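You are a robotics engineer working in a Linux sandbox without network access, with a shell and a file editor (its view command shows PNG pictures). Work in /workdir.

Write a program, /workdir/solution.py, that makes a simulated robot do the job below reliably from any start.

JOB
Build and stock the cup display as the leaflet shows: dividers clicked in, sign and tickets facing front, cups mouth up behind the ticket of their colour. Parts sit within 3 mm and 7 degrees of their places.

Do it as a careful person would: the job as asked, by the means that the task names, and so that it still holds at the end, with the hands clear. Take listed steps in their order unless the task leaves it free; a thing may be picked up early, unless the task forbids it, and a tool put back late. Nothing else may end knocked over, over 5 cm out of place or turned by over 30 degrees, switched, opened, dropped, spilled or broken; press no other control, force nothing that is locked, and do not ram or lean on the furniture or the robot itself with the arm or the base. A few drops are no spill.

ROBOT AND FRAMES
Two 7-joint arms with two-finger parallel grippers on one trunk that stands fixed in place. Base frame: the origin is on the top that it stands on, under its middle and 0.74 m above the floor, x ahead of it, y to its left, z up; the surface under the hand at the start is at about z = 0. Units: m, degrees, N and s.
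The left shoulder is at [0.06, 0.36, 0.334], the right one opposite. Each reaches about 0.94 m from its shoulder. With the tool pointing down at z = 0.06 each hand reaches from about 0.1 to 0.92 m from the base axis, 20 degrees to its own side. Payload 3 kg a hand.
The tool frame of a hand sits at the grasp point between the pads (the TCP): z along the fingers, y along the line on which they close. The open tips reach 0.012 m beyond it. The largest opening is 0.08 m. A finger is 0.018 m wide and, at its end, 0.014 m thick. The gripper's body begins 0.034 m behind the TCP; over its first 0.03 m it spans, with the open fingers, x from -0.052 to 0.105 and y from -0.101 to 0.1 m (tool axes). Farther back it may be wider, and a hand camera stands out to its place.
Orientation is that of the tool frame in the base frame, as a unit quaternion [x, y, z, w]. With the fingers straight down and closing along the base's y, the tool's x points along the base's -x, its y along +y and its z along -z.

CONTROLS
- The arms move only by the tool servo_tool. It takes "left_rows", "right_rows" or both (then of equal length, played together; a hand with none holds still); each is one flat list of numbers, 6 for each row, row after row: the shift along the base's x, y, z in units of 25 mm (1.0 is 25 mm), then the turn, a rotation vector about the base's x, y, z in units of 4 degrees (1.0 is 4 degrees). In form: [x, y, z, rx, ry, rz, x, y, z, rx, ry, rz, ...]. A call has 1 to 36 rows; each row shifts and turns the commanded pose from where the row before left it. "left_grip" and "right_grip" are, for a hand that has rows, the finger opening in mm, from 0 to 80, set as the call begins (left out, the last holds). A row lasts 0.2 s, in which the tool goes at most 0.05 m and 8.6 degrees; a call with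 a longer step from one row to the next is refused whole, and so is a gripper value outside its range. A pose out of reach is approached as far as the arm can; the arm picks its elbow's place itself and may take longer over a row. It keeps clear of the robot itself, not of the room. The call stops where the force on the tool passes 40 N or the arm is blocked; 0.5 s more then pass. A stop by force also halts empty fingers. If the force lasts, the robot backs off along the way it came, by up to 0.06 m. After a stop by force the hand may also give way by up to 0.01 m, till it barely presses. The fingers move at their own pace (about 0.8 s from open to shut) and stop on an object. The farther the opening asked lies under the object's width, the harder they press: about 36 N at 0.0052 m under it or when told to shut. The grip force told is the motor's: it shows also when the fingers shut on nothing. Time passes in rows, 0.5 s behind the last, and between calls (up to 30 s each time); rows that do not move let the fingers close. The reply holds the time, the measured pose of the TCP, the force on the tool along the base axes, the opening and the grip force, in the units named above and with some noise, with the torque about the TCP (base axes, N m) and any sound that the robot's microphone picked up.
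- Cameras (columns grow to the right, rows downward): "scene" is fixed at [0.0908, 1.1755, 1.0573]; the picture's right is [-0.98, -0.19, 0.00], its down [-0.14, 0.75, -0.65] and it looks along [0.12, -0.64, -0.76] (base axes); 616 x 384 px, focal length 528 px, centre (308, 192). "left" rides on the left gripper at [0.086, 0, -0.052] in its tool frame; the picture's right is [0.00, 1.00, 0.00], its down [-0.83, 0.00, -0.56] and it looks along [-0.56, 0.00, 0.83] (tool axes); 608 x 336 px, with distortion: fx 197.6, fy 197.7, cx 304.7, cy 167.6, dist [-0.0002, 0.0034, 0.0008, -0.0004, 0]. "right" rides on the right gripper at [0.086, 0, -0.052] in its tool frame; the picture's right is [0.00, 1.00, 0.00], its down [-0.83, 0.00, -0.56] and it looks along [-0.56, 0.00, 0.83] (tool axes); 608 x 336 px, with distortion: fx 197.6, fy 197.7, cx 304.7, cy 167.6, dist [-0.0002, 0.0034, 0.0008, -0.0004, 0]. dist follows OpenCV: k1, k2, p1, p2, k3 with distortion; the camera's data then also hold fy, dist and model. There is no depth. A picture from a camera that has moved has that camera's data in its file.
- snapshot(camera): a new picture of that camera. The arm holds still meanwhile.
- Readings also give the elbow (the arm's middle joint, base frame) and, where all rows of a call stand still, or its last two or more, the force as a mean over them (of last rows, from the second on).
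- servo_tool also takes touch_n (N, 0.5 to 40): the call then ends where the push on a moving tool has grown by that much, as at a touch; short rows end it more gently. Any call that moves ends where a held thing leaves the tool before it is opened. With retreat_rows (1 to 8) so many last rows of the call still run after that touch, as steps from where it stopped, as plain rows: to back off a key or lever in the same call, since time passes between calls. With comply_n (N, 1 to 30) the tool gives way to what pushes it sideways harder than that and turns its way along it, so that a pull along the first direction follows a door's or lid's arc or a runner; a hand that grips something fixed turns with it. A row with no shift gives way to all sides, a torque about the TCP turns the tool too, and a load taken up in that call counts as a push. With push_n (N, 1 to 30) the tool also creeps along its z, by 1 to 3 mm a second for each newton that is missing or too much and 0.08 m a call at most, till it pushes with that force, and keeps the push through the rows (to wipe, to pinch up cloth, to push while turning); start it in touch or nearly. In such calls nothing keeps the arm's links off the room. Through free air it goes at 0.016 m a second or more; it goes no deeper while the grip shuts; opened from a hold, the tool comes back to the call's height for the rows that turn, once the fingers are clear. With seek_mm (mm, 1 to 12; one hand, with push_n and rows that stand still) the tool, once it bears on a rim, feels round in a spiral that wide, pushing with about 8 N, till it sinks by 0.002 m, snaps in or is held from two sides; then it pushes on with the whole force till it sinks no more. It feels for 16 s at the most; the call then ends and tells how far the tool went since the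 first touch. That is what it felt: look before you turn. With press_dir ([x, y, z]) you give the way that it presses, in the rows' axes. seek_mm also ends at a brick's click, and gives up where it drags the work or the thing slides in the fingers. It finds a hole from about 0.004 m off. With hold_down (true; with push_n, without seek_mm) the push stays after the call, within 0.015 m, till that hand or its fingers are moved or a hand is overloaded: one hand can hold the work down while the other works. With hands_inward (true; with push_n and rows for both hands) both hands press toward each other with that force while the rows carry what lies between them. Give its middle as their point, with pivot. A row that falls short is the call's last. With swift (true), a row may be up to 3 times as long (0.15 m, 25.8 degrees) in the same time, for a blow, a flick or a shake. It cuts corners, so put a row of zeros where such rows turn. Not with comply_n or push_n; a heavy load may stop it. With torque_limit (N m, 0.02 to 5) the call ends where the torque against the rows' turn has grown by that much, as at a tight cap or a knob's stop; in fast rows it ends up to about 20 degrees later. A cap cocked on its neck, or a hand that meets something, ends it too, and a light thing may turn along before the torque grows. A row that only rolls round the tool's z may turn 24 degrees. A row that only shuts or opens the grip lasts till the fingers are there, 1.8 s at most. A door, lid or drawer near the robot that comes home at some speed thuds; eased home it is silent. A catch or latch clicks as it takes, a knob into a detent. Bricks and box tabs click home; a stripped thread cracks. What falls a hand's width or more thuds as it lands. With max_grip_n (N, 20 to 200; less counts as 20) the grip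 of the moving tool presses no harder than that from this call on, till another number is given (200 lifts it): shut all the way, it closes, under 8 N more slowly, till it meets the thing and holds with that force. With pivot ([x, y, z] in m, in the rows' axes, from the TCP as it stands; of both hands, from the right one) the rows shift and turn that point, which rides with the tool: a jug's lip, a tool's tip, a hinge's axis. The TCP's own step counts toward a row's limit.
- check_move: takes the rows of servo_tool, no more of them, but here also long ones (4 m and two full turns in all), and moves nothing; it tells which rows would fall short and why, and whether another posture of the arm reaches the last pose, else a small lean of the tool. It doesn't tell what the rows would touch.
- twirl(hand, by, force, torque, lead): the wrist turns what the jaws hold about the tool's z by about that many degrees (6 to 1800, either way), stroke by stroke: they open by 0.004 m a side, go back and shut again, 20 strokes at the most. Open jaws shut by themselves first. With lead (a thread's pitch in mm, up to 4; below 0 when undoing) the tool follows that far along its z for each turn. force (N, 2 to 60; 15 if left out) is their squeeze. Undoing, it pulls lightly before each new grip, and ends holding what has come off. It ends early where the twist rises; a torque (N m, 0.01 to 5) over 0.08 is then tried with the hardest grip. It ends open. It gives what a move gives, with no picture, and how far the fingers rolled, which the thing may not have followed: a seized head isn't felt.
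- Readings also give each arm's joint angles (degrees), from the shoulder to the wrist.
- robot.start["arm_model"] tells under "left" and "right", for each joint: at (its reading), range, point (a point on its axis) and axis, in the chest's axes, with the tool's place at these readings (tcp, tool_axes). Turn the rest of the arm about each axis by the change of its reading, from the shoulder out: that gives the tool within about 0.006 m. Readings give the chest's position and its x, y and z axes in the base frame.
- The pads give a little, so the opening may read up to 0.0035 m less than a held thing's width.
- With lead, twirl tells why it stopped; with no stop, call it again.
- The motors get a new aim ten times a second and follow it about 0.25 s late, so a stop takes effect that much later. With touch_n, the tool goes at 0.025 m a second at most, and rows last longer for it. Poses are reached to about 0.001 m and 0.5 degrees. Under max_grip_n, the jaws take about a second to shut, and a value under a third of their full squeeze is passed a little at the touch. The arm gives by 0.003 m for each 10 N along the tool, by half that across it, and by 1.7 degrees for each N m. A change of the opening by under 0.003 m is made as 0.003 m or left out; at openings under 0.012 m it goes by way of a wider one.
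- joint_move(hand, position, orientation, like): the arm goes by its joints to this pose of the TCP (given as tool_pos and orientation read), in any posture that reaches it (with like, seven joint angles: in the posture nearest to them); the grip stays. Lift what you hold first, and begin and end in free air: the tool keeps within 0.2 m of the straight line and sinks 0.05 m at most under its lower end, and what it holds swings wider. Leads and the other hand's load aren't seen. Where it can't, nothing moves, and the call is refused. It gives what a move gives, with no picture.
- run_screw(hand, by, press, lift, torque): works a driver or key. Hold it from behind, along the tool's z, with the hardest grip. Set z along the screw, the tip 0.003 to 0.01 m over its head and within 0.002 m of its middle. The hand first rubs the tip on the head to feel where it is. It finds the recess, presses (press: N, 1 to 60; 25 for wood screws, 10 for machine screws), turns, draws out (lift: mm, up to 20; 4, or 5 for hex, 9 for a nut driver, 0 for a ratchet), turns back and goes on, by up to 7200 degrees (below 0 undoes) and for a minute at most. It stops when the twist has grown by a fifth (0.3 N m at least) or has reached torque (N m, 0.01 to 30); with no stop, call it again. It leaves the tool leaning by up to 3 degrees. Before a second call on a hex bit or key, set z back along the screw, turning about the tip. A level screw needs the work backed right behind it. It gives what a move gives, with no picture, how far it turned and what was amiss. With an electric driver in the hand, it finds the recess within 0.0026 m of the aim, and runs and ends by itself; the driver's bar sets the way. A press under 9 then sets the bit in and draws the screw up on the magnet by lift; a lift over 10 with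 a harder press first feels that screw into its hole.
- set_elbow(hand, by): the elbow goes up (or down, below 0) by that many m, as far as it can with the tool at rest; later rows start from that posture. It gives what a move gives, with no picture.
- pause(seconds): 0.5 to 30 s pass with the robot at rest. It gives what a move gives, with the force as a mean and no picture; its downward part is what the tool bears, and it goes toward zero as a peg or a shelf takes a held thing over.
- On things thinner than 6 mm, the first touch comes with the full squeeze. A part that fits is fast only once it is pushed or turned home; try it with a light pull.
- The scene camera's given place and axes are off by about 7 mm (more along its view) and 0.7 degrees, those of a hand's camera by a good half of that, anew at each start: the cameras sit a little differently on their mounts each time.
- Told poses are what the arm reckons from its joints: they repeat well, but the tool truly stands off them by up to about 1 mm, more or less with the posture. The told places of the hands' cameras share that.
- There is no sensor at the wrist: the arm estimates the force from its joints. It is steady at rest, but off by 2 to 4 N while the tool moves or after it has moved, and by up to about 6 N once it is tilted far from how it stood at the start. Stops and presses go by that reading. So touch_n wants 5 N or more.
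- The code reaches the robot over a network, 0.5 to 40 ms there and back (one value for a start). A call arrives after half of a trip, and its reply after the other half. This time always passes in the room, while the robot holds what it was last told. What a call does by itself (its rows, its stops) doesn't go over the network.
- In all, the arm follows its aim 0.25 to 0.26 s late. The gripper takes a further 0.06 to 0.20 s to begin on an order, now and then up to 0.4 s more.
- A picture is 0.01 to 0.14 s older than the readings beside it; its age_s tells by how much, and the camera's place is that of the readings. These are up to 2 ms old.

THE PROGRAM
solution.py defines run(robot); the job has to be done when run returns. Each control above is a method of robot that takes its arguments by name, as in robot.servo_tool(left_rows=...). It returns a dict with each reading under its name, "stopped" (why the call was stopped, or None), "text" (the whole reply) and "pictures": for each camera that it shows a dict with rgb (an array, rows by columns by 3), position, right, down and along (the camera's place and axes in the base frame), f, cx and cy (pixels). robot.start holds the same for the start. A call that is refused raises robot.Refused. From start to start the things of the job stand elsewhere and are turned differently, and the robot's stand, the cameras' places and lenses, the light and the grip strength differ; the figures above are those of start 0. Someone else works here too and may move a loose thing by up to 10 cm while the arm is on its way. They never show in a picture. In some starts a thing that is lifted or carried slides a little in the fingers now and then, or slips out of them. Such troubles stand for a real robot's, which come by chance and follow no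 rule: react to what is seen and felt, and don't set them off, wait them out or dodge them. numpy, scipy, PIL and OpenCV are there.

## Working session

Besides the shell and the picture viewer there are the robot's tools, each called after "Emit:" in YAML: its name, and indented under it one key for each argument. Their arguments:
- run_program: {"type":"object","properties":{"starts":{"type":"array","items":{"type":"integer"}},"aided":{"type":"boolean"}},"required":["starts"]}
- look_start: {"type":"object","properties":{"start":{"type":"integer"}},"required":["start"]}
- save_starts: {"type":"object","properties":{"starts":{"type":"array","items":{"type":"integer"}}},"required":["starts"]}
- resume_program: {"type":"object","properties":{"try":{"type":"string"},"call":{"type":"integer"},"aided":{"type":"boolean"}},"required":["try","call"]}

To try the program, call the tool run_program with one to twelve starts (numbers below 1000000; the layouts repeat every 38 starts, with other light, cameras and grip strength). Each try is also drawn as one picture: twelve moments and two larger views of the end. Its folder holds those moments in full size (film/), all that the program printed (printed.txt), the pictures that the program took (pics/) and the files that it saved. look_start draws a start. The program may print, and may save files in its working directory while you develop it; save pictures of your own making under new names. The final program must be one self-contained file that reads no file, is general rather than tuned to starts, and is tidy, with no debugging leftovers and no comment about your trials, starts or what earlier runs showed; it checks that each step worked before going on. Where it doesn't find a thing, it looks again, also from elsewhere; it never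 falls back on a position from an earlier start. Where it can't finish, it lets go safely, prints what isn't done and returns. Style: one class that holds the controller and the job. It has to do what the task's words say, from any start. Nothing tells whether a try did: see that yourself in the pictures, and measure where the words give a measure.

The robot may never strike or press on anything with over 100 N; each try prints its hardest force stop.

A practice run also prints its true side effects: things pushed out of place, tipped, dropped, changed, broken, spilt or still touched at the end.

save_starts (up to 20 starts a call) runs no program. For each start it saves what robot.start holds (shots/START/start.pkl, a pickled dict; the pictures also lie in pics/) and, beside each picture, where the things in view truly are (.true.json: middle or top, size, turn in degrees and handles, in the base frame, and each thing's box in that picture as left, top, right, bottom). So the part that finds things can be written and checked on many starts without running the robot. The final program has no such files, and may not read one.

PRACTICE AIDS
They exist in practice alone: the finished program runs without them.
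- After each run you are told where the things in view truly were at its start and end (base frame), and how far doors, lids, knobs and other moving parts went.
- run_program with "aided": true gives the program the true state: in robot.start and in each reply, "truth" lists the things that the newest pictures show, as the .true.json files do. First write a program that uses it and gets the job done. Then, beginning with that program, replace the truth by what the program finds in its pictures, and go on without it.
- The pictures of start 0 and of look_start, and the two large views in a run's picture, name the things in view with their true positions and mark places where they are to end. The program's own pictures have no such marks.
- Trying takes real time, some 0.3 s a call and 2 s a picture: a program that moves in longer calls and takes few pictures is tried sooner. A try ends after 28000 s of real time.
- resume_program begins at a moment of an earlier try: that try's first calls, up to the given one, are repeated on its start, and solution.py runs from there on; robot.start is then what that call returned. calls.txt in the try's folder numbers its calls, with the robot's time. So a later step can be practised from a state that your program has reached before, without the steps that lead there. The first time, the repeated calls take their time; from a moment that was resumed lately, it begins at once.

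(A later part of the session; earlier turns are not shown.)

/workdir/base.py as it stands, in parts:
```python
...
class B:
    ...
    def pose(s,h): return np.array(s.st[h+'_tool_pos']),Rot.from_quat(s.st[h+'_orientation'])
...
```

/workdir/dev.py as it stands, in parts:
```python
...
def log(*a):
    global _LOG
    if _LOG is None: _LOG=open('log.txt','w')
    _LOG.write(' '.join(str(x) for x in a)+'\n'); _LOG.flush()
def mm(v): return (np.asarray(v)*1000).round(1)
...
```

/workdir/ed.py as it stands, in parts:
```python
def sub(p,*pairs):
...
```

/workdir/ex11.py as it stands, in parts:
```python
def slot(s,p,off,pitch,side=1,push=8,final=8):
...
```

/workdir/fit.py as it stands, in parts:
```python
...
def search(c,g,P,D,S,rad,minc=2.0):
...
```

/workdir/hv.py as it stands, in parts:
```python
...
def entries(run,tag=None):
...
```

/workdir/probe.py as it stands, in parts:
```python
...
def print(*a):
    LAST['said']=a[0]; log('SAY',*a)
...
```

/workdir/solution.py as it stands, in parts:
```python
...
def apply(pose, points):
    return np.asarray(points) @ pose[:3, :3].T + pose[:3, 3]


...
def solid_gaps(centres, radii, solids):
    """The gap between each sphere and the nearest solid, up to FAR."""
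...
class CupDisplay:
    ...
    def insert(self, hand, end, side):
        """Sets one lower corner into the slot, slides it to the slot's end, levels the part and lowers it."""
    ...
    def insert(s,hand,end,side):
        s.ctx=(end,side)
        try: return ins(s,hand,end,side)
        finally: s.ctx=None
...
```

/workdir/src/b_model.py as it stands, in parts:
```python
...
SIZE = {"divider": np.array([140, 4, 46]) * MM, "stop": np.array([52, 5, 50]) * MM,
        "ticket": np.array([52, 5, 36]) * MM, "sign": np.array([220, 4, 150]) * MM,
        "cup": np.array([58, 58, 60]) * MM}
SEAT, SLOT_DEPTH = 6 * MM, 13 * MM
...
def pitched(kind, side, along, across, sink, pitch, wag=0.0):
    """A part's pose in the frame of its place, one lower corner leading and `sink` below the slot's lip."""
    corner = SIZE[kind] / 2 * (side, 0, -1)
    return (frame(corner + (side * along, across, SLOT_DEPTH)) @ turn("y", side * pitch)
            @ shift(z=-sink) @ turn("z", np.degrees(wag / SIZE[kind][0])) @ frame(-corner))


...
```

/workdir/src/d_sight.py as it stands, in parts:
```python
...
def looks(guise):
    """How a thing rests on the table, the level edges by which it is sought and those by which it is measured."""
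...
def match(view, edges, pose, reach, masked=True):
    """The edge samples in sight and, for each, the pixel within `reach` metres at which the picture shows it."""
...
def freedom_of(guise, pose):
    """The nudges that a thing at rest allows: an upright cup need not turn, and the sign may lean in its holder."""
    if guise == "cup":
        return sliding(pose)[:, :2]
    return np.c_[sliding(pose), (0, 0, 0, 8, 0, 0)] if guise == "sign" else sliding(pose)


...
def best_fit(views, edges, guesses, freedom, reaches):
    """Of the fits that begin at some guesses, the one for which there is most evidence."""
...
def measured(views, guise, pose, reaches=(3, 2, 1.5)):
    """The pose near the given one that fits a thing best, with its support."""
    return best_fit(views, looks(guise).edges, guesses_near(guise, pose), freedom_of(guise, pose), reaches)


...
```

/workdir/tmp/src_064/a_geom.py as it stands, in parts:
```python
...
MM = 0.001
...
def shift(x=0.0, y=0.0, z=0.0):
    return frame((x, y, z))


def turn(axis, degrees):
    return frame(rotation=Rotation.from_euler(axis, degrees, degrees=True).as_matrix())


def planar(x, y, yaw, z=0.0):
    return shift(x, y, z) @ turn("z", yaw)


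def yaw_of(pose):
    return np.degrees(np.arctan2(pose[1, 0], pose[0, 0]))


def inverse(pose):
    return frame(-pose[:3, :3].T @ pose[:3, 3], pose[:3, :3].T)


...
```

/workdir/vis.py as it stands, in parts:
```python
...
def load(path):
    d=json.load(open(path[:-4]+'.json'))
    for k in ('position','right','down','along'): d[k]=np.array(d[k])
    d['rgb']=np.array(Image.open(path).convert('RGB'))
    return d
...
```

```bash
cd /workdir && python3 - <<'E'
import glob,re
rows=[]
for f in sorted(glob.glob('runs/0[4-6]*/log.txt')):
    L=open(f).read().split('\n')
    for i,l in enumerate(L):
        if 'placed sign' in l:
            j=max(k for k in range(i) if re.match(r'\[\d+s',L[k]))
            m=re.search(r'\] ([lr]) w4 lean(\d+) at\[(-?\d+)',L[j]); 
            fe=[x for x in L[j:i] if 'feel' in x or 'along' in x]
            al=[x for x in fe if 'along' in x]
            seen=[x for x in L[j:i] if 'seen' in x]
            g=lambda x:re.search(r'\[([^\]]*)\]',x).group(1)
            print(f[5:8],f.split('start')[1][:3].strip('/l'),m and m.groups(),'seen',g(seen[0]) if seen else '', 'n',len(fe),'al',g(al[-1]) if al else '','| end',g(fe[-1]),'|',l.split('sign ')[1].split(' share')[0])
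E
```

```text
048 100 ('l', '0', '-70') seen -0.3,0.8,0.0 n 4 al  0.9 -0.4  4.5 | end  1.2  1.4 11.4 | [-0.2,1.2,0.0] y-0 t2 fit [-0.5  1.2  0. ]
048 101 ('l', '0', '70') seen 0.8,0.8,0.0 n 4 al 4.  0.5 4.3 | end  4.5  2.  10.8 | [-0.1,2.0,0.0] y-0 t2 fit [ 0.2  1.9 -0. ]
048 102 ('l', '0', '-70') seen -0.9,0.6,0.0 n 4 al 4.3 0.2 4.3 | end  4.2  2.1 11.7 | [-0.2,1.1,0.0] y-0 t1 fit [-0.2  0.9  0. ]
048 103 ('r', '0', '70') seen 0.5,1.3,0.1 n 4 al  0.3 -0.8  4.6 | end  1.3  1.3 11.3 | [0.6,2.0,0.0] y-0 t1 fit [ 0.1  1.5 -0. ]
048 104 ('r', '0', '70') seen 1.2,0.9,0.0 n 4 al -0.2 -0.7  4.8 | end  0.3  1.7 11.7 | [1.1,1.8,0.0] y-0 t1 fit [ 0.6  1.6 -0. ]
048 105 ('r', '0', '70') seen -0.2,-0.3,-0.0 n 4 al 1.7 0.  4.3 | end  2.5  1.3 11.1 | [-0.3,1.7,0.0] y-0 t2 fit [ 0.   2.3 -0. ]
048 106 ('l', '0', '-70') seen -0.5,0.5,0.0 n 4 al 0.1 0.8 5.  | end  0.3  1.9 11.7 | [-0.0,0.9,0.0] y0 t1 fit [-0.8  1.2  0. ]
048 107 ('l', '0', '-70') seen 0.2,1.4,0.0 n 4 al  3.8 -0.3  3.9 | end  3.7  2.5 11.  | [-0.4,1.8,0.0] y-0 t1 fit [-0.3  1.4 -0. ]
048 108 ('l', '0', '-70') seen 0.3,1.2,0.0 n 4 al 1.9 0.9 4.3 | end  3.5  2.  10.9 | [-0.7,2.5,0.0] y0 t2 fit [-0.3  1.7 -0. ]
048 109 ('r', '0', '-70') seen -0.6,0.2,0.0 n 4 al  3.5 -0.3  3.8 | end  4.   3.2 10.8 | [-0.3,1.7,0.0] y-0 t2 fit [-0.2  1.8 -0. ]
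048 110 ('l', '0', '70') seen 0.3,1.6,0.1 n 4 al 4.4 0.6 3.3 | end  4.7  2.7 10.5 | [0.1,2.0,0.0] y-0 t1 fit [-0.1  1.2  0. ]
048 111 ('r', '0', '-70') seen -0.3,0.4,0.0 n 4 al 0.5 0.  4.4 | end  1.1  1.8 12.8 | [-0.2,1.6,0.0] y0 t2 fit [-0.4  2.1  0. ]
050 112 ('r', '0', '-70') seen -0.6,1.9,0.1 n 4 al 0.6 0.1 4.8 | end  1.   1.4 13.1 | [-1.0,6.3,0.0] y0 t5 fit [-0.5  5.1 -0.1]
050 112 ('r', '0', '70') seen -0.6,1.4,0.3 n 4 al  0.8 -0.2  4.5 | end  1.6  1.9 11.4 | [0.0,2.3,0.0] y0 t1 fit [ 0.3  1.6 -0. ]
050 113 ('r', '0', '-70') seen -0.4,-0.2,-0.0 n 4 al 3.6 0.1 4.  | end  4.9  2.1 10.7 | [-0.3,1.0,0.0] y-0 t1 fit [-0.1  1.  -0. ]
050 114 ('l', '0', '-70') seen 0.1,0.8,0.0 n 4 al 2.4 0.2 4.2 | end  2.9  1.9 11.3 | [-0.9,2.2,0.0] y0 t1 fit [-0.7  1.8 -0. ]
050 115 ('l', '0', '-70') seen 0.9,1.2,0.0 n 4 al 3.9 0.1 4.8 | end  3.4  1.8 12.2 | [0.6,2.4,0.0] y0 t1 fit [ 0.2  1.6 -0. ]
050 116 ('l', '0', '-70') seen -0.6,0.3,0.0 n 4 al 3.4 0.4 3.5 | end  2.9  2.8 10.8 | [-0.3,2.1,0.0] y-0 t1 fit [ 0.3  1.4 -0. ]
050 118 ('r', '0', '70') seen 0.9,0.3,0.0 n 4 al  0.2 -0.1  4.3 | end  1.4  2.5 11.1 | [1.1,2.0,0.0] y-0 t1 fit [0.6 2.  0. ]
050 119 ('r', '12', '-70') seen -0.9,1.6,0.0 n 4 al  1.7 -0.1  4.1 | end  2.3  1.3 11.1 | [-0.2,1.3,0.0] y0 t1 fit [-0.4  1.3 -0. ]
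062 120 ('l', '0', '70') seen 0.3,0.8,-0.0 n 4 al 4.2 0.3 4.7 | end  5.1  1.8 10.6 | [1.1,2.1,0.0] y0 t1 fit [ 0.7  1.1 -0. ]
062 121 ('r', '0', '-70') seen -0.2,0.6,0.0 n 4 al  3.7 -0.1  4.2 | end  3.   1.9 12.1 | [-0.1,1.8,0.0] y0 t1 fit [-0.1  1.7 -0. ]
062 122 ('l', '0', '70') seen -0.4,1.2,0.1 n 4 al 2.7 0.7 4.7 | end  2.3  2.  11.5 | [0.3,1.5,0.0] y-0 t1 fit [ 0.4  1.6 -0. ]
062 123 ('r', '12', '-70') seen 0.2,0.2,0.0 n 4 al  2.5 -0.8  4.2 | end  2.9  1.6 12.3 | [-0.3,1.9,0.0] y-0 t1 fit [-0.5  1.4 -0. ]
062 124 ('l', '0', '70') seen -0.6,2.2,0.1 n 4 al 2.2 0.3 4.2 | end  2.2  1.7 11.  | [-0.3,2.4,0.0] y-0 t2 fit [ 0.5  1.8 -0. ]
062 125 ('l', '0', '-70') seen -0.1,1.7,0.1 n 4 al 1.9 0.8 4.6 | end  2.7  2.1 11.  | [-0.2,1.8,0.0] y-0 t1 fit [-0.5  1.2 -0. ]
062 126 ('r', '0', '-70') seen -1.1,0.2,0.0 n 4 al 2.6 0.1 4.3 | end  4.1  1.7 10.8 | [-0.2,2.2,0.0] y-0 t1 fit [0.1 1.2 0. ]
062 127 ('r', '0', '70') seen 1.2,0.3,0.0 n 4 al  1.6 -0.2  4.6 | end  1.4  1.1 12.4 | [0.9,1.8,0.0] y-0 t2 fit [ 0.4  1.7 -0. ]
062 128 ('l', '0', '-70') seen -1.2,0.7,0.0 n 4 al 0.7 0.1 5.  | end  1.7  1.8 11.1 | [-0.3,1.8,0.0] y0 t1 fit [-0.5  1.2 -0. ]
062 129 ('l', '0', '70') seen 0.4,1.0,0.0 n 4 al 0.4 0.2 4.5 | end  1.3  2.  11.7 | [0.8,1.9,0.0] y-0 t1 fit [ 0.5  1.7 -0. ]
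062 130 ('l', '0', '-70') seen 0.3,-0.4,-0.0 n 5 al 2.8 0.4 4.4 | end  1.7  2.8 10.9 | [-0.7,2.0,0.0] y-0 t1 fit [ 0.1  1.6 -0. ]
062 131 ('l', '0', '-70') seen 0.1,-0.1,-0.0 n 4 al 3.5 0.1 5.1 | end  3.3  2.6 12.3 | [-0.4,1.5,0.0] y-0 t1 fit [ 0.1  2.2 -0. ]
064 132 ('l', '0', '-70') seen 0.1,1.3,0.0 n 4 al  1.1 -0.6  4.8 | end  1.8  1.3 11.7 | [0.2,2.0,0.0] y0 t1 fit [-0.2  1.4 -0. ]
064 133 ('l', '0', '-70') seen -0.1,1.3,0.0 n 4 al  1.  -0.2  5.  | end  1.5  1.8 11.3 | [-1.0,3.1,0.0] y0 t3 fit [-0.3  3.3 -0. ]
064 133 ('r', '0', '-70') seen -0.4,0.0,0.7 n 4 al  1.  -0.2  4.8 | end  1.5  1.3 13.3 | [-1.0,1.1,0.0] y0 t1 fit [-0.4  1.1 -0. ]
064 134 ('l', '0', '-70') seen 0.2,1.3,0.0 n 4 al 3.3 0.1 4.3 | end  3.4  2.  11.  | [-0.2,1.9,0.0] y-0 t2 fit [-1.   1.9 -0. ]
064 135 ('l', '0', '-70') seen -0.0,0.0,-0.0 n 4 al  0.7 -0.1  5.2 | end  1.4  2.  11.7 | [-0.6,1.3,0.0] y-0 t1 fit [-0.1  1.7 -0. ]
064 136 ('l', '0', '-70') seen -0.5,1.0,0.0 n 4 al  3.4 -0.6  3.6 | end  2.9  1.1 10.7 | [-0.3,1.7,0.0] y-0 t1 fit [-0.2  1.3 -0. ]
064 137 ('l', '0', '-70') seen -0.2,1.1,0.0 n 5 al 1.5 2.6 4.8 | end  1.5  3.7 13.1 | [-1.9,3.1,0.0] y-1 t1 fit [-1.7  2.1 -0. ]
064 137 ('r', '12', '-70') seen 0.0,0.5,1.0 n 4 al 2.1 0.6 4.6 | end  2.7  1.5 13.4 | [-1.9,0.1,0.0] y-1 t1 fit [-1.8 -0.9  0. ]
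064 141 ('r', '0', '70') seen -0.5,1.7,0.1 n 4 al  3.  -0.1  4.2 | end  2.2  2.5 11.3 | [-0.5,2.2,0.0] y-0 t2 fit [ 0.4  2.2 -0. ]
064 146 ('l', '0', '-70') seen -0.6,0.6,0.0 n 4 al 1.2 0.9 4.6 | end  2.   1.6 11.4 | [-1.2,5.1,0.0] y-0 t3 fit [-1.3  4.9 -0.2]
064 146 ('r', '0', '70') seen -0.3,0.8,0.2 n 4 al  3.3 -0.3  5.  | end  3.7  2.  11.8 | [-0.2,2.1,0.0] y-0 t1 fit [-0.2  2.3 -0. ]
064 153 ('l', '0', '-70') seen 0.2,1.9,0.1 n 4 al 3.7 0.1 4.1 | end  3.3  2.2 10.8 | [-0.2,3.8,0.0] y-0 t4 fit [-0.5  4.1 -0.1]
064 155 ('l', '0', '-70') seen -0.4,0.8,0.0 n 4 al 4.5 0.3 4.6 | end  4.5  2.4 11.8 | [-1.2,2.2,0.0] y-0 t2 fit [-0.7  2.2 -0. ]
064 164 ('r', '0', '-70') seen 0.6,0.3,0.0 n 4 al  1.1 -0.6  4.3 | end  1.6  2.2 11.6 | [-0.3,1.8,0.0] y-0 t1 fit [-0.3  1.1  0. ]
065 116 ('l', '0', '70') seen 3.1,-0.6,6.0 n 4 al 7.  0.9 4.9 | end  6.1  2.1 12.2 | [9.9,-5.8,6.0] y-0 t6 fit [ 8.  -7.6 -0.4]
065 116 ('r', '0', '-70') seen 4.5,-0.1,6.4 n 4 al 6.7 0.7 4.7 | end  6.5  2.4 13.2 | [-3.0,2.3,6.0] y-0 t3 fit [2.1 0.4 0. ]
065 134 ('l', '24', '70') seen 4.3,1.0,6.1 n 4 al 6.2 0.8 5.1 | end  6.7  1.9 11.6 | [9.7,6.0,6.0] y-0 t6 fit [ 0.8  4.4 -0.1]
065 134 ('r', '0', '-70') seen 3.8,-0.3,6.1 n 4 al  6.2 -0.1  4.7 | end  5.7  1.8 13.2 | [-2.3,2.0,6.0] y-0 t3 fit [ 4.  -0.2 -0. ]
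```

```bash
cd /workdir && sed -n 160,182p src/d_sight.py; sed -n 280,425p src/d_sight.py; diff -r tmp/src_064 src | grep '^[<>]' | cut -c1-150 | grep -v "^> " 
```

```text
        grooves = [edge((-68, 6 * side, -16), (68, 6 * side, -16), -UP, LIGHT, side * Y) for side in (1, -1)]
        foot = silhouette(block(70, -23, -16), 6, LIGHT)
        edges = np.vstack([*grooves, silhouette(DIVIDER_PROFILE, 2, LIGHT, -15), foot[foot[:, 2] < -16.5 * MM]])
        return known(shift(z=4 * MM) @ turn("x", 96), np.vstack([outline(face, LIGHT), grooves[0]]), edges, (0, 360))
    if guise == "divider":
        blade, top = silhouette(DIVIDER_PROFILE, 2, 3 * WARM, -15), ridge(-62, 56, 23)
        foot = silhouette(block(70, -23, -16), 6, 3 * WARM)
        return known(shift(z=0.023), top, np.vstack([top, blade[np.abs(blade[:, 3]) < 1], foot[foot[:, 4] != 0]]))
    if guise.endswith("sign"):
        band, below, back = (outline(np.insert(np.array(block(110, *heights)[::-side], float), 1, 2 * side, 1), tint)
                             for heights, side, tint in (((2, 75), 1, TINTS["red"]), ((-75, 2), 1, LIGHT), ((-75, 75), -1, LIGHT)))
        top, front = outline(rectangle(0, 0, 75, 110, 2.2), LIGHT), np.vstack([band, below])
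        if guise == "sign":
            return known(shift(z=0.08), top, np.vstack([top, band]))
        face, roll, yaws = (back, -90, (0, 180)) if "blank" in guise else (front, 90, (0, 360))
        return known(shift(z=2 * MM) @ turn("x", roll), face, np.vstack([front, back]), yaws, [np.eye(4)])
    if guise == "rack":
        return known(np.eye(4), outline(rectangle(0, 0, 12, 104, 42), WARM / 2), silhouette(block(104, 0, 18), 42, WARM), merit=0.5)
    colour, _, kind = guise.removeprefix("lying ").rpartition(" ")
    if kind == "cup":
        lines = [edge((0, 21.3 * side, -20), (0, 27.1 * side, 23), -side * Y, TINTS[colour]) for side in (1, -1)]
        lines.append(edge((-25, -18, 25), (-25, 18, 25), -UP, TINTS[colour]))
        quarters = [inverse(CUP_ON_ITS_SIDE) @ turn("z", angle) @ CUP_ON_ITS_SIDE for angle in (0, 90, 180, 270)]
        change = np.linalg.solve(rows.T * trust @ rows + np.diag(stiffness), rows.T * trust @ errors - stiffness * start)
    return change


def sliding(pose):
    """The nudges with which a thing slides and turns on a level top."""
    x, y, z = pose[:3, :3]
    return np.array([np.r_[x, 0, 0, 0], np.r_[y, 0, 0, 0], np.r_[0, 0, 0, z * 10]]).T


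TUMBLING = np.diag([1, 1, 1, 25, 25, 25])


def freedom_of(guise, pose):
    """The nudges that a thing at rest allows: an upright cup need not turn, and the sign may lean in its holder."""
    if guise == "cup":
        return sliding(pose)[:, :2]
    return np.c_[sliding(pose), (0, 0, 0, 8, 0, 0)] if guise == "sign" else sliding(pose)


def fitted(views, edges, pose, freedom=None, reaches=(3, 2, 1.5), leeway=5 * MM):
    """The pose near the given one at which the edges fit the views best."""
    freedom = sliding(pose) if freedom is None else freedom
    total = np.zeros(freedom.shape[1])
    for reach in reaches:
        matches = [found for view in views if (found := match(view, edges, pose, reach * MM))]
        if matches:
            errors, rows, _ = (np.concatenate(part) for part in zip(*(misfit(found, pose) for found in matches)))
            weights = np.concatenate([found.weight for found in matches])
            change = robust_step(rows @ freedom, errors, weights, np.full(len(total), leeway ** -2), total, 0.8)
            pose, total = nudged(pose, freedom @ change), total + change
    return pose


def support(views, edges, pose):
    """The share of the edges in sight that the views bear out, and how much evidence that is. Near views count most."""
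    nearness = np.array([norm(view.pose[:3, 3] - pose[:3, 3]) ** -4 for view in views])
    shown = in_sight = 0.0
    for near, view in zip(nearness / nearness.sum(), views):
        if found := match(view, edges, pose, 1.5 * MM):
            shown += near * (found.weight * (np.abs(found.offset) < 1.3)).sum()
            in_sight += near * len(found.weight)
    return shown / max(in_sight, 1e-9), shown


def align_by_pads(views):
    """Corrects one camera's views roughly, by the finger pads, which stay put in the mean of its pictures."""
    mean, edges = copy.copy(views[0]), pad_edges(views[0].opening)
    mean.image, mean.free, mean.pose = sum(view.image for view in views) / len(views), mean.free | 1, CAMERA
    fits = [fitted([mean], edges, frame(CAMERA[:3, :3] @ offset * MM), np.eye(6)[:, :3], (4, 3, 1.5))
            for offset in itertools.product((0, -5, 5), (0, -5, 5), (0, -7, 7, -14, 14))]
    tool = max(fits, key=lambda fit: support([mean], edges, fit)[0])
    for view in views:
        view.pose = view.tool @ inverse(tool) @ CAMERA


def calibrated(views, tray):
    """How each camera sits on its hand, from the pads and the tray together, and the tray's pose."""
    mounts = {hand: next((inverse(view.tool) @ view.pose for view in views if view.hand == hand), CAMERA)
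              for hand in HANDS}
    stiffness, total = np.r_[np.full(3, 0.05), np.tile(np.repeat((6 * MM, 0.006), 3), 2)] ** -2, np.zeros(15)
    for reach in (5, 4, 3, 2, 2, 1.5):
        blocks = [np.zeros((0, 17))]
        for view in views:
            targets = [(match(view, pad_edges(view.opening), view.tool, 1.5 * MM, masked=False), view.tool,
                        4 / sum(other.hand == view.hand for other in views), 0)]
            if norm(view.pose[:2, 3] - tray[:2, 3]) < 0.3:
                targets.append((match(view, looks("tray").edges, tray, reach * MM), tray, 0.1, 1))
            for found, pose, weight, free in targets:
                if found:
                    errors, own, camera = misfit(found, pose)
                    blocks.append(np.c_[errors, weight * found.weight, free * own @ sliding(pose),
                                        camera * (view.hand == "left"), camera * (view.hand == "right")])
        table = np.vstack(blocks)
        change = robust_step(table[:, 2:], table[:, 0], table[:, 1], stiffness, total, 0.5 * reach)
        total, tray = total + change, nudged(tray, sliding(tray) @ change[:3])
        mounts = {hand: nudged(mounts[hand], part) for hand, part in zip(HANDS, change[3:].reshape(2, 6))}
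        for view in views:
            view.pose = view.tool @ mounts[view.hand]
    return mounts, tray


def best_fit(views, edges, guesses, freedom, reaches):
    """Of the fits that begin at some guesses, the one for which there is most evidence."""
    fits = []
    for guess in guesses:
        pose = fitted(views, edges, guess, freedom, reaches)
        share, evidence = support(views, edges, pose)
        fits.append(SimpleNamespace(pose=pose, share=share, evidence=evidence))
    return max(fits, key=lambda fit: fit.evidence)


def guesses_near(guise, pose):
    """A divider's long edges fit anywhere along its length, so its ends are sought from several places."""
    return [pose @ shift(x=along * MM) for along in ((0, -7, 7) if guise.endswith("divider") else (0,))]


def measured(views, guise, pose, reaches=(3, 2, 1.5)):
    """The pose near the given one that fits a thing best, with its support."""
    return best_fit(views, looks(guise).edges, guesses_near(guise, pose), freedom_of(guise, pose), reaches)


def sightings(views, guise, low, high, count, ground=0.0, merit=None):
    """The fits, best first, of the things of one guise that the views show between two corners of a level top."""
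    model, found, up = looks(guise), [], shift(z=ground)
    merit = merit or model.merit
    for score, pose in candidates(views, moved(model.sought, up), low, high, model.yaws, count):
        if score > merit - 0.25:
            fit = max((measured(views, guise, up @ pose @ model.rest @ variant, (4, 3, 2, 1.5)) for variant in model.variants),
                      key=lambda fit: fit.evidence)
            fit.merit = (score + fit.share) / 2
            found.append(fit)
    return sorted((fit for fit in found if fit.merit > merit), key=lambda fit: -fit.merit)


def fallen_sightings(views, name, spot, radius):
    """The fits, best first, of a part that has come to rest near a spot, on the table or the tray, level or askew."""
    def askew(guise, guesses):
        fit = best_fit(views, looks(guise).edges, guesses, TUMBLING, (6, 4, 3, 2, 1.5))
        return SimpleNamespace(guise=guise, pose=fit.pose, merit=fit.share - 0.06)

    kind, found = name.split()[-1], []
    guises = [(name, "xy")] + [(guise, "y" if kind == "cup" else "xz") for guise in lying_guises(name)]
    for (guise, axes), ground in itertools.product(guises, (0, SEAT, SEAT + SLOT_DEPTH)):
        tilts = [turn(axis, sign * angle) for angle in USUAL_TILTS[kind] for axis in axes for sign in (1, -1)]
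        for level in sightings(views, guise, spot - radius, spot + radius, 5, ground, 0.3):
            found.append(SimpleNamespace(guise=guise, pose=level.pose, merit=level.share))
            found += [askew(guise, [level.pose @ tilt]) for tilt in (np.eye(4), *tilts)]
    for _ in range(2):
        found += [askew(fit.guise, guesses_near(fit.guise, fit.pose)) for fit in sorted(found, key=lambda fit: -fit.merit)[:4]]
    return sorted(found, key=lambda fit: -fit.merit)


def hues_at(views, points, normals):
    """The logarithms of red and of blue over green, against the table's grey, wherever the views show the points."""
    found = [np.zeros((0, 2))]
    for view in views:
        pixels = project(view, points)
        seen = (dot(unit(view.pose[:3, 3] - points), normals) > 0.25) & (sampled(view.free, pixels) > 0)
        colours = sampled(view.image, pixels)[seen] - np.median(view.image[::8, ::8], (0, 1))
        found.append(colours[:, ::2] - colours[:, 1:2])
    return np.vstack(found)


def colour_of(views, pose):
    """The colour that a cup's wall mostly shows, if any."""
< REST_HEIGHT = {"divider": 4 * MM, "stop": 2.5 * MM, "ticket": 2.5 * MM}
< USUAL_TILTS = {"divider": (7, 25), "stop": (18,), "ticket": (18,), "cup": (35,), "sign": (4,)}
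<     return {"sign": [], "cup": [f"lying {colour} cup" for colour in LANES]}.get(name, [f"lying {name}"])
<     if guise == "sign":
<         band = outline(np.array([(110, 2, 2), (-110, 2, 2), (-110, 2, 75), (110, 2, 75)]), TINTS["red"])
<         top = outline(rectangle(0, 0, 75, 110, 2.2), LIGHT)
<         return known(shift(z=0.08), top, np.vstack([top, band]))
<         if item.kind == "sign" and self.unclaimed(item.pose, ["tray"]):
<         for places, (planner, good_enough) in itertools.product(
<                 (first, later), ((self.plan_transfer, 2), (self.plan_handover, 2), (self.plan_regrasp, 6))):
<         self.at_work = item.pose[:2, 3]
<         self.park(OTHER[hand])
<         self.set_opening(hand, hold.opening)
<         self.travel(hand, plan.joints)
<         self.look_again(hand, item)
<         self.take_hold(plan)
```

```bash
cd /workdir && python3 - <<'E'
from ed import sub
sub('src/d_sight.py',('''def sightings(views, guise, low''','''def sign_measured(views, pose):
    """The best fit of a sign in a slot. It may lean either way, and one end may have come down on the slot's rim."""
    foot = shift(z=SIZE["sign"][2] / 2)
    guesses = [pose @ pitched("sign", side, 0, 0, SLOT_DEPTH, pitch) @ inverse(foot) @ turn("x", lean) @ foot
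               for side, pitch in ((1, 0), (1, 3.4), (-1, 3.4)) for lean in range(-6, 7, 2)]
    return best_fit(views, looks("sign").edges, guesses, freedom_of("sign", pose), (5, 3, 2, 1.5))


def sightings(views, guise, low'''))
E
./build.sh dev.py; cat > st.py <<'E'
import sys; from hv import *
for run in sys.argv[1:]:
    V=entries(run); groups=[]
    for i,v in enumerate(V):
        sg=[t for t in v.truth if t.kind=='sign']
        if v.m['tag'] in('check_placed','recover') and sg and sg[0].pose[2,3]>.07:
            key=(v.m['tag'],tuple(sg[0].pose[:3,3]))
            if groups and groups[-1][0]==key and groups[-1][2]==i-1: groups[-1][1].append(v); groups[-1][2]=i
            else: groups.append([key,[v],i,sg[0]])
    for key,vs,_,t in groups:
        if len(vs)<3: continue
        vs=vs[:3]; P=planar(*t.pose[:2,3],yaw_of(t.pose),.081 if abs(t.pose[0,3]-.383)<.008 else .08); foot=shift(z=.075); out=[]
        for side,pitch in((1,0),(1,3.4),(-1,3.4)):
            f=best_fit(vs,looks('sign').edges,[P@pitched('sign',side,0,0,SLOT_DEPTH,pitch)@inverse(foot)@turn('x',l)@foot for l in range(-6,7,2)],freedom_of('sign',P),(5,3,2,1.5))
            out.append('%.2f/%.0f %s'%(f.share,f.evidence,mm(f.pose[:3,3]-t.pose[:3,3]).tolist()))
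        print(run,key[0],mm(t.pose[:3,3]),t.raw,*out,flush=True)
E
python3 st.py 065_start116 065_start134 064_start132 064_start133 064_start146 064_start137
```

```text
Traceback (most recent call last):
  File "/workdir/st.py", line 16, in <module>
    print(run,key[0],mm(t.pose[:3,3]),t.raw,*out,flush=True)
                                      ^^^^^
AttributeError: 'types.SimpleNamespace' object has no attribute 'raw'
```

```bash
cd /workdir && sed -i 's/,t.raw,\*out/,*out/' st.py && python3 st.py 065_start116 065_start134 064_start132 064_start133 064_start146 064_start137
```

```text
065_start116 recover [432. 600.  86.] 0.69/60 [1.0, -2.3, -5.9] 0.61/54 [0.3, 6.7, 0.2] 0.90/77 [-0.1, 0.5, 0.7]
065_start116 check_placed [389. 341.  87.] 0.55/67 [1.8, -0.8, -5.9] 0.62/57 [0.0, 8.8, 0.2] 0.94/86 [0.3, 0.4, 0.7]
065_start116 check_placed [381. 328.  87.] 0.70/61 [1.9, -2.0, -6.0] 0.63/56 [0.2, 6.6, 0.3] 0.90/78 [0.2, 1.2, 0.7]
065_start134 recover [446. 558.  86.] 0.70/59 [2.2, 2.4, -5.9] 0.66/57 [0.9, 6.7, 0.3] 0.86/73 [0.5, -0.3, 0.6]
065_start134 check_placed [377. 340.  87.] 0.66/56 [1.6, 1.4, -5.9] 0.64/56 [0.1, 4.9, 0.4] 0.87/74 [0.1, -0.1, 0.7]
065_start134 check_placed [381. 328.  87.] 0.66/58 [2.2, -3.2, -6.0] 0.62/56 [0.6, 5.5, 0.3] 0.89/79 [0.7, 0.0, 0.6]
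064_start132 check_placed [381. 330.  81.] 0.86/75 [0.6, -0.4, -0.0] 0.56/49 [-1.1, 10.3, 6.0] 0.54/48 [-1.1, -11.2, 6.0]
064_start133 check_placed [380. 129.  81.] 0.90/76 [-0.2, 0.6, -0.0] 0.63/54 [-2.0, 0.0, 6.6] 0.61/53 [-1.8, -7.5, 6.2]
064_start133 recover [378. 130.  81.] 0.86/74 [-0.1, 0.2, 0.0] 0.61/52 [-1.6, 9.2, 6.2] 0.60/51 [-1.6, -8.3, 6.2]
064_start133 check_placed [382. 129.  81.] 0.91/78 [0.1, 0.6, -0.0] 0.61/53 [-1.5, 11.0, 6.0] 0.62/54 [-1.6, -7.7, 6.2]
064_start146 check_placed [378. 229.  81.] 0.84/72 [0.2, -0.2, 0.0] 0.57/48 [-1.4, 9.1, 6.2] 0.55/48 [-1.3, -9.3, 6.2]
064_start146 check_placed [381. 230.  81.] 0.88/76 [-0.2, -0.0, -0.0] 0.57/49 [-2.0, 3.8, 6.4] 0.58/51 [-1.9, -8.4, 6.1]
064_start137 recover [470. 508.  80.] 0.87/46 [1.1, 1.2, 0.0] 0.43/20 [-5.2, -2.0, 6.7] 0.54/27 [-3.1, -9.7, 6.0]
064_start137 recover [470. 508.  80.] 0.87/46 [0.9, 1.0, 0.0] 0.54/27 [-4.4, -4.7, 6.8] 0.54/27 [-3.3, -10.8, 5.9]
064_start137 recover [470. 508.  80.] 0.87/53 [0.3, -1.0, 0.1] 0.59/33 [-2.5, -6.6, 7.0] 0.68/37 [-3.8, 2.9, 6.7]
064_start137 check_placed [380. 328.  81.] 0.88/76 [0.9, 0.3, -0.0] 0.63/55 [-0.7, 8.6, 6.1] 0.60/53 [-0.7, -7.7, 6.2]
064_start137 recover [379. 328.  81.] 0.87/74 [0.2, 0.2, -0.0] 0.59/51 [-1.1, 8.7, 6.1] 0.59/51 [-1.4, -7.8, 6.2]
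064_start137 check_placed [383. 328.  81.] 0.91/82 [0.9, 0.1, -0.0] 0.58/52 [-0.7, 11.3, 6.0] 0.59/54 [-0.9, -8.8, 6.1]
```

```bash
cd /workdir && python3 - <<'E'
from ed import sub
sub('src/d_sight.py',(('def sign_measured','def sightings(views, guise, low'),''),
 (('def guesses_near','def measured(views'),'''def guesses_near(guise, pose):
    """A divider's ends are sought from several places. A sign may lean either way, with one end on the rim of its slot."""
    if guise == "sign":
        foot = shift(z=SIZE["sign"][2] / 2)
        return [pose @ pitched("sign", side, 0, 0, SLOT_DEPTH, pitch) @ inverse(foot) @ turn("x", lean) @ foot
                for side, pitch in ((1, 0), (1, 3.4), (-1, 3.4)) for lean in (0, 2, -2, 4.5, -4.5)]
    return [pose @ shift(x=along * MM) for along in ((0, -7, 7) if guise.endswith("divider") else (0,))]


'''))
E
grep -n "def sightings" -B6 src/d_sight.py; grep -n "def guesses_near" -A16 src/d_sight.py; cat ed.py
```

```text
380-
381-def measured(views, guise, pose, reaches=(3, 2, 1.5)):
382-    """The pose near the given one that fits a thing best, with its support."""
383-    return best_fit(views, looks(guise).edges, guesses_near(guise, pose), freedom_of(guise, pose), reaches)
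384-
385-
386:def sightings(views, guise, low, high, count, ground=0.0, merit=None):
372:def guesses_near(guise, pose):
373-    """A divider's ends are sought from several places. A sign may lean either way, with one end on the rim of its slot."""
374-    if guise == "sign":
375-        foot = shift(z=SIZE["sign"][2] / 2)
376-        return [pose @ pitched("sign", side, 0, 0, SLOT_DEPTH, pitch) @ inverse(foot) @ turn("x", lean) @ foot
377-                for side, pitch in ((1, 0), (1, 3.4), (-1, 3.4)) for lean in (0, 2, -2, 4.5, -4.5)]
378-    return [pose @ shift(x=along * MM) for along in ((0, -7, 7) if guise.endswith("divider") else (0,))]
379-
380-
381-def measured(views, guise, pose, reaches=(3, 2, 1.5)):
382-    """The pose near the given one that fits a thing best, with its support."""
383-    return best_fit(views, looks(guise).edges, guesses_near(guise, pose), freedom_of(guise, pose), reaches)
384-
385-
386-def sightings(views, guise, low, high, count, ground=0.0, merit=None):
387-    """The fits, best first, of the things of one guise that the views show between two corners of a level top."""
388-    model, found, up = looks(guise), [], shift(z=ground)
def sub(p,*pairs):
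    p='/workdir/'+p; s=open(p).read()
    for a,b in pairs:
        if isinstance(a,tuple):
            i=s.index(a[0]); j=s.index(a[1],i) if a[1] else len(s); s=s[:i]+b+s[j:]
        else:
            assert s.count(a)==1,(p,a,s.count(a)); s=s.replace(a,b)
    open(p,'w').write(s)
```

```bash
cd /workdir && python3 - <<'E'
import json,glob,numpy as np
names=set()
for k in range(38):
    T={}
    for f in glob.glob(f'shots/{k}/**/*.true.json',recursive=True):
        d=json.load(open(f)); d=d['things'] if isinstance(d,dict) else d
        for t in d: T[t['name']]=t; names.add(t['name'])
print(names)
E
python3 - <<'E'
import pickle,glob,sys
sys.path.insert(0,'/workdir')
from solution import *
for f in sorted(glob.glob('/workdir/runs/065*/state.pkl')):
    S=pickle.load(open(f,'rb')); h=next(t for t in S['things'] if t.kind=='holder'); fx=np.array(S['fixtures'][1:])
    room=[]
    for d in range(0,200,5):
        P=apply(h.pose,[(x,-d*MM,.01) for x in(-.11,-.05,0,.05,.11)])
        if solid_gaps(P,0.,fx).min()<0: break
    print(f[-20:-10],mm(h.pose[:2,3]),round(yaw_of(h.pose)),'room',d)
E
```

```text
{'yellow price ticket', 'header sign', 'lantern post', 'header holder', 'green price ticket', 'cup display leaflet', 'small green cup', 'small red cup', 'lane divider', 'red price ticket', 'front stop', 'small yellow cup'}
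5_start114 [451.1 523.7] 94 room 85
5_start116 [437.5 599.1] 83 room 75
5_start132 [506.  466.8] 87 room 50
5_start134 [452. 556.] 87 room 50
5_start139 [417.9 742. ] 93 room 195
5_start141 [400.1 223.2] 90 room 195
5_start153 [433.5 629.6] 102 room 70
5_start164 [429.6 319.5] 79 room 85
```

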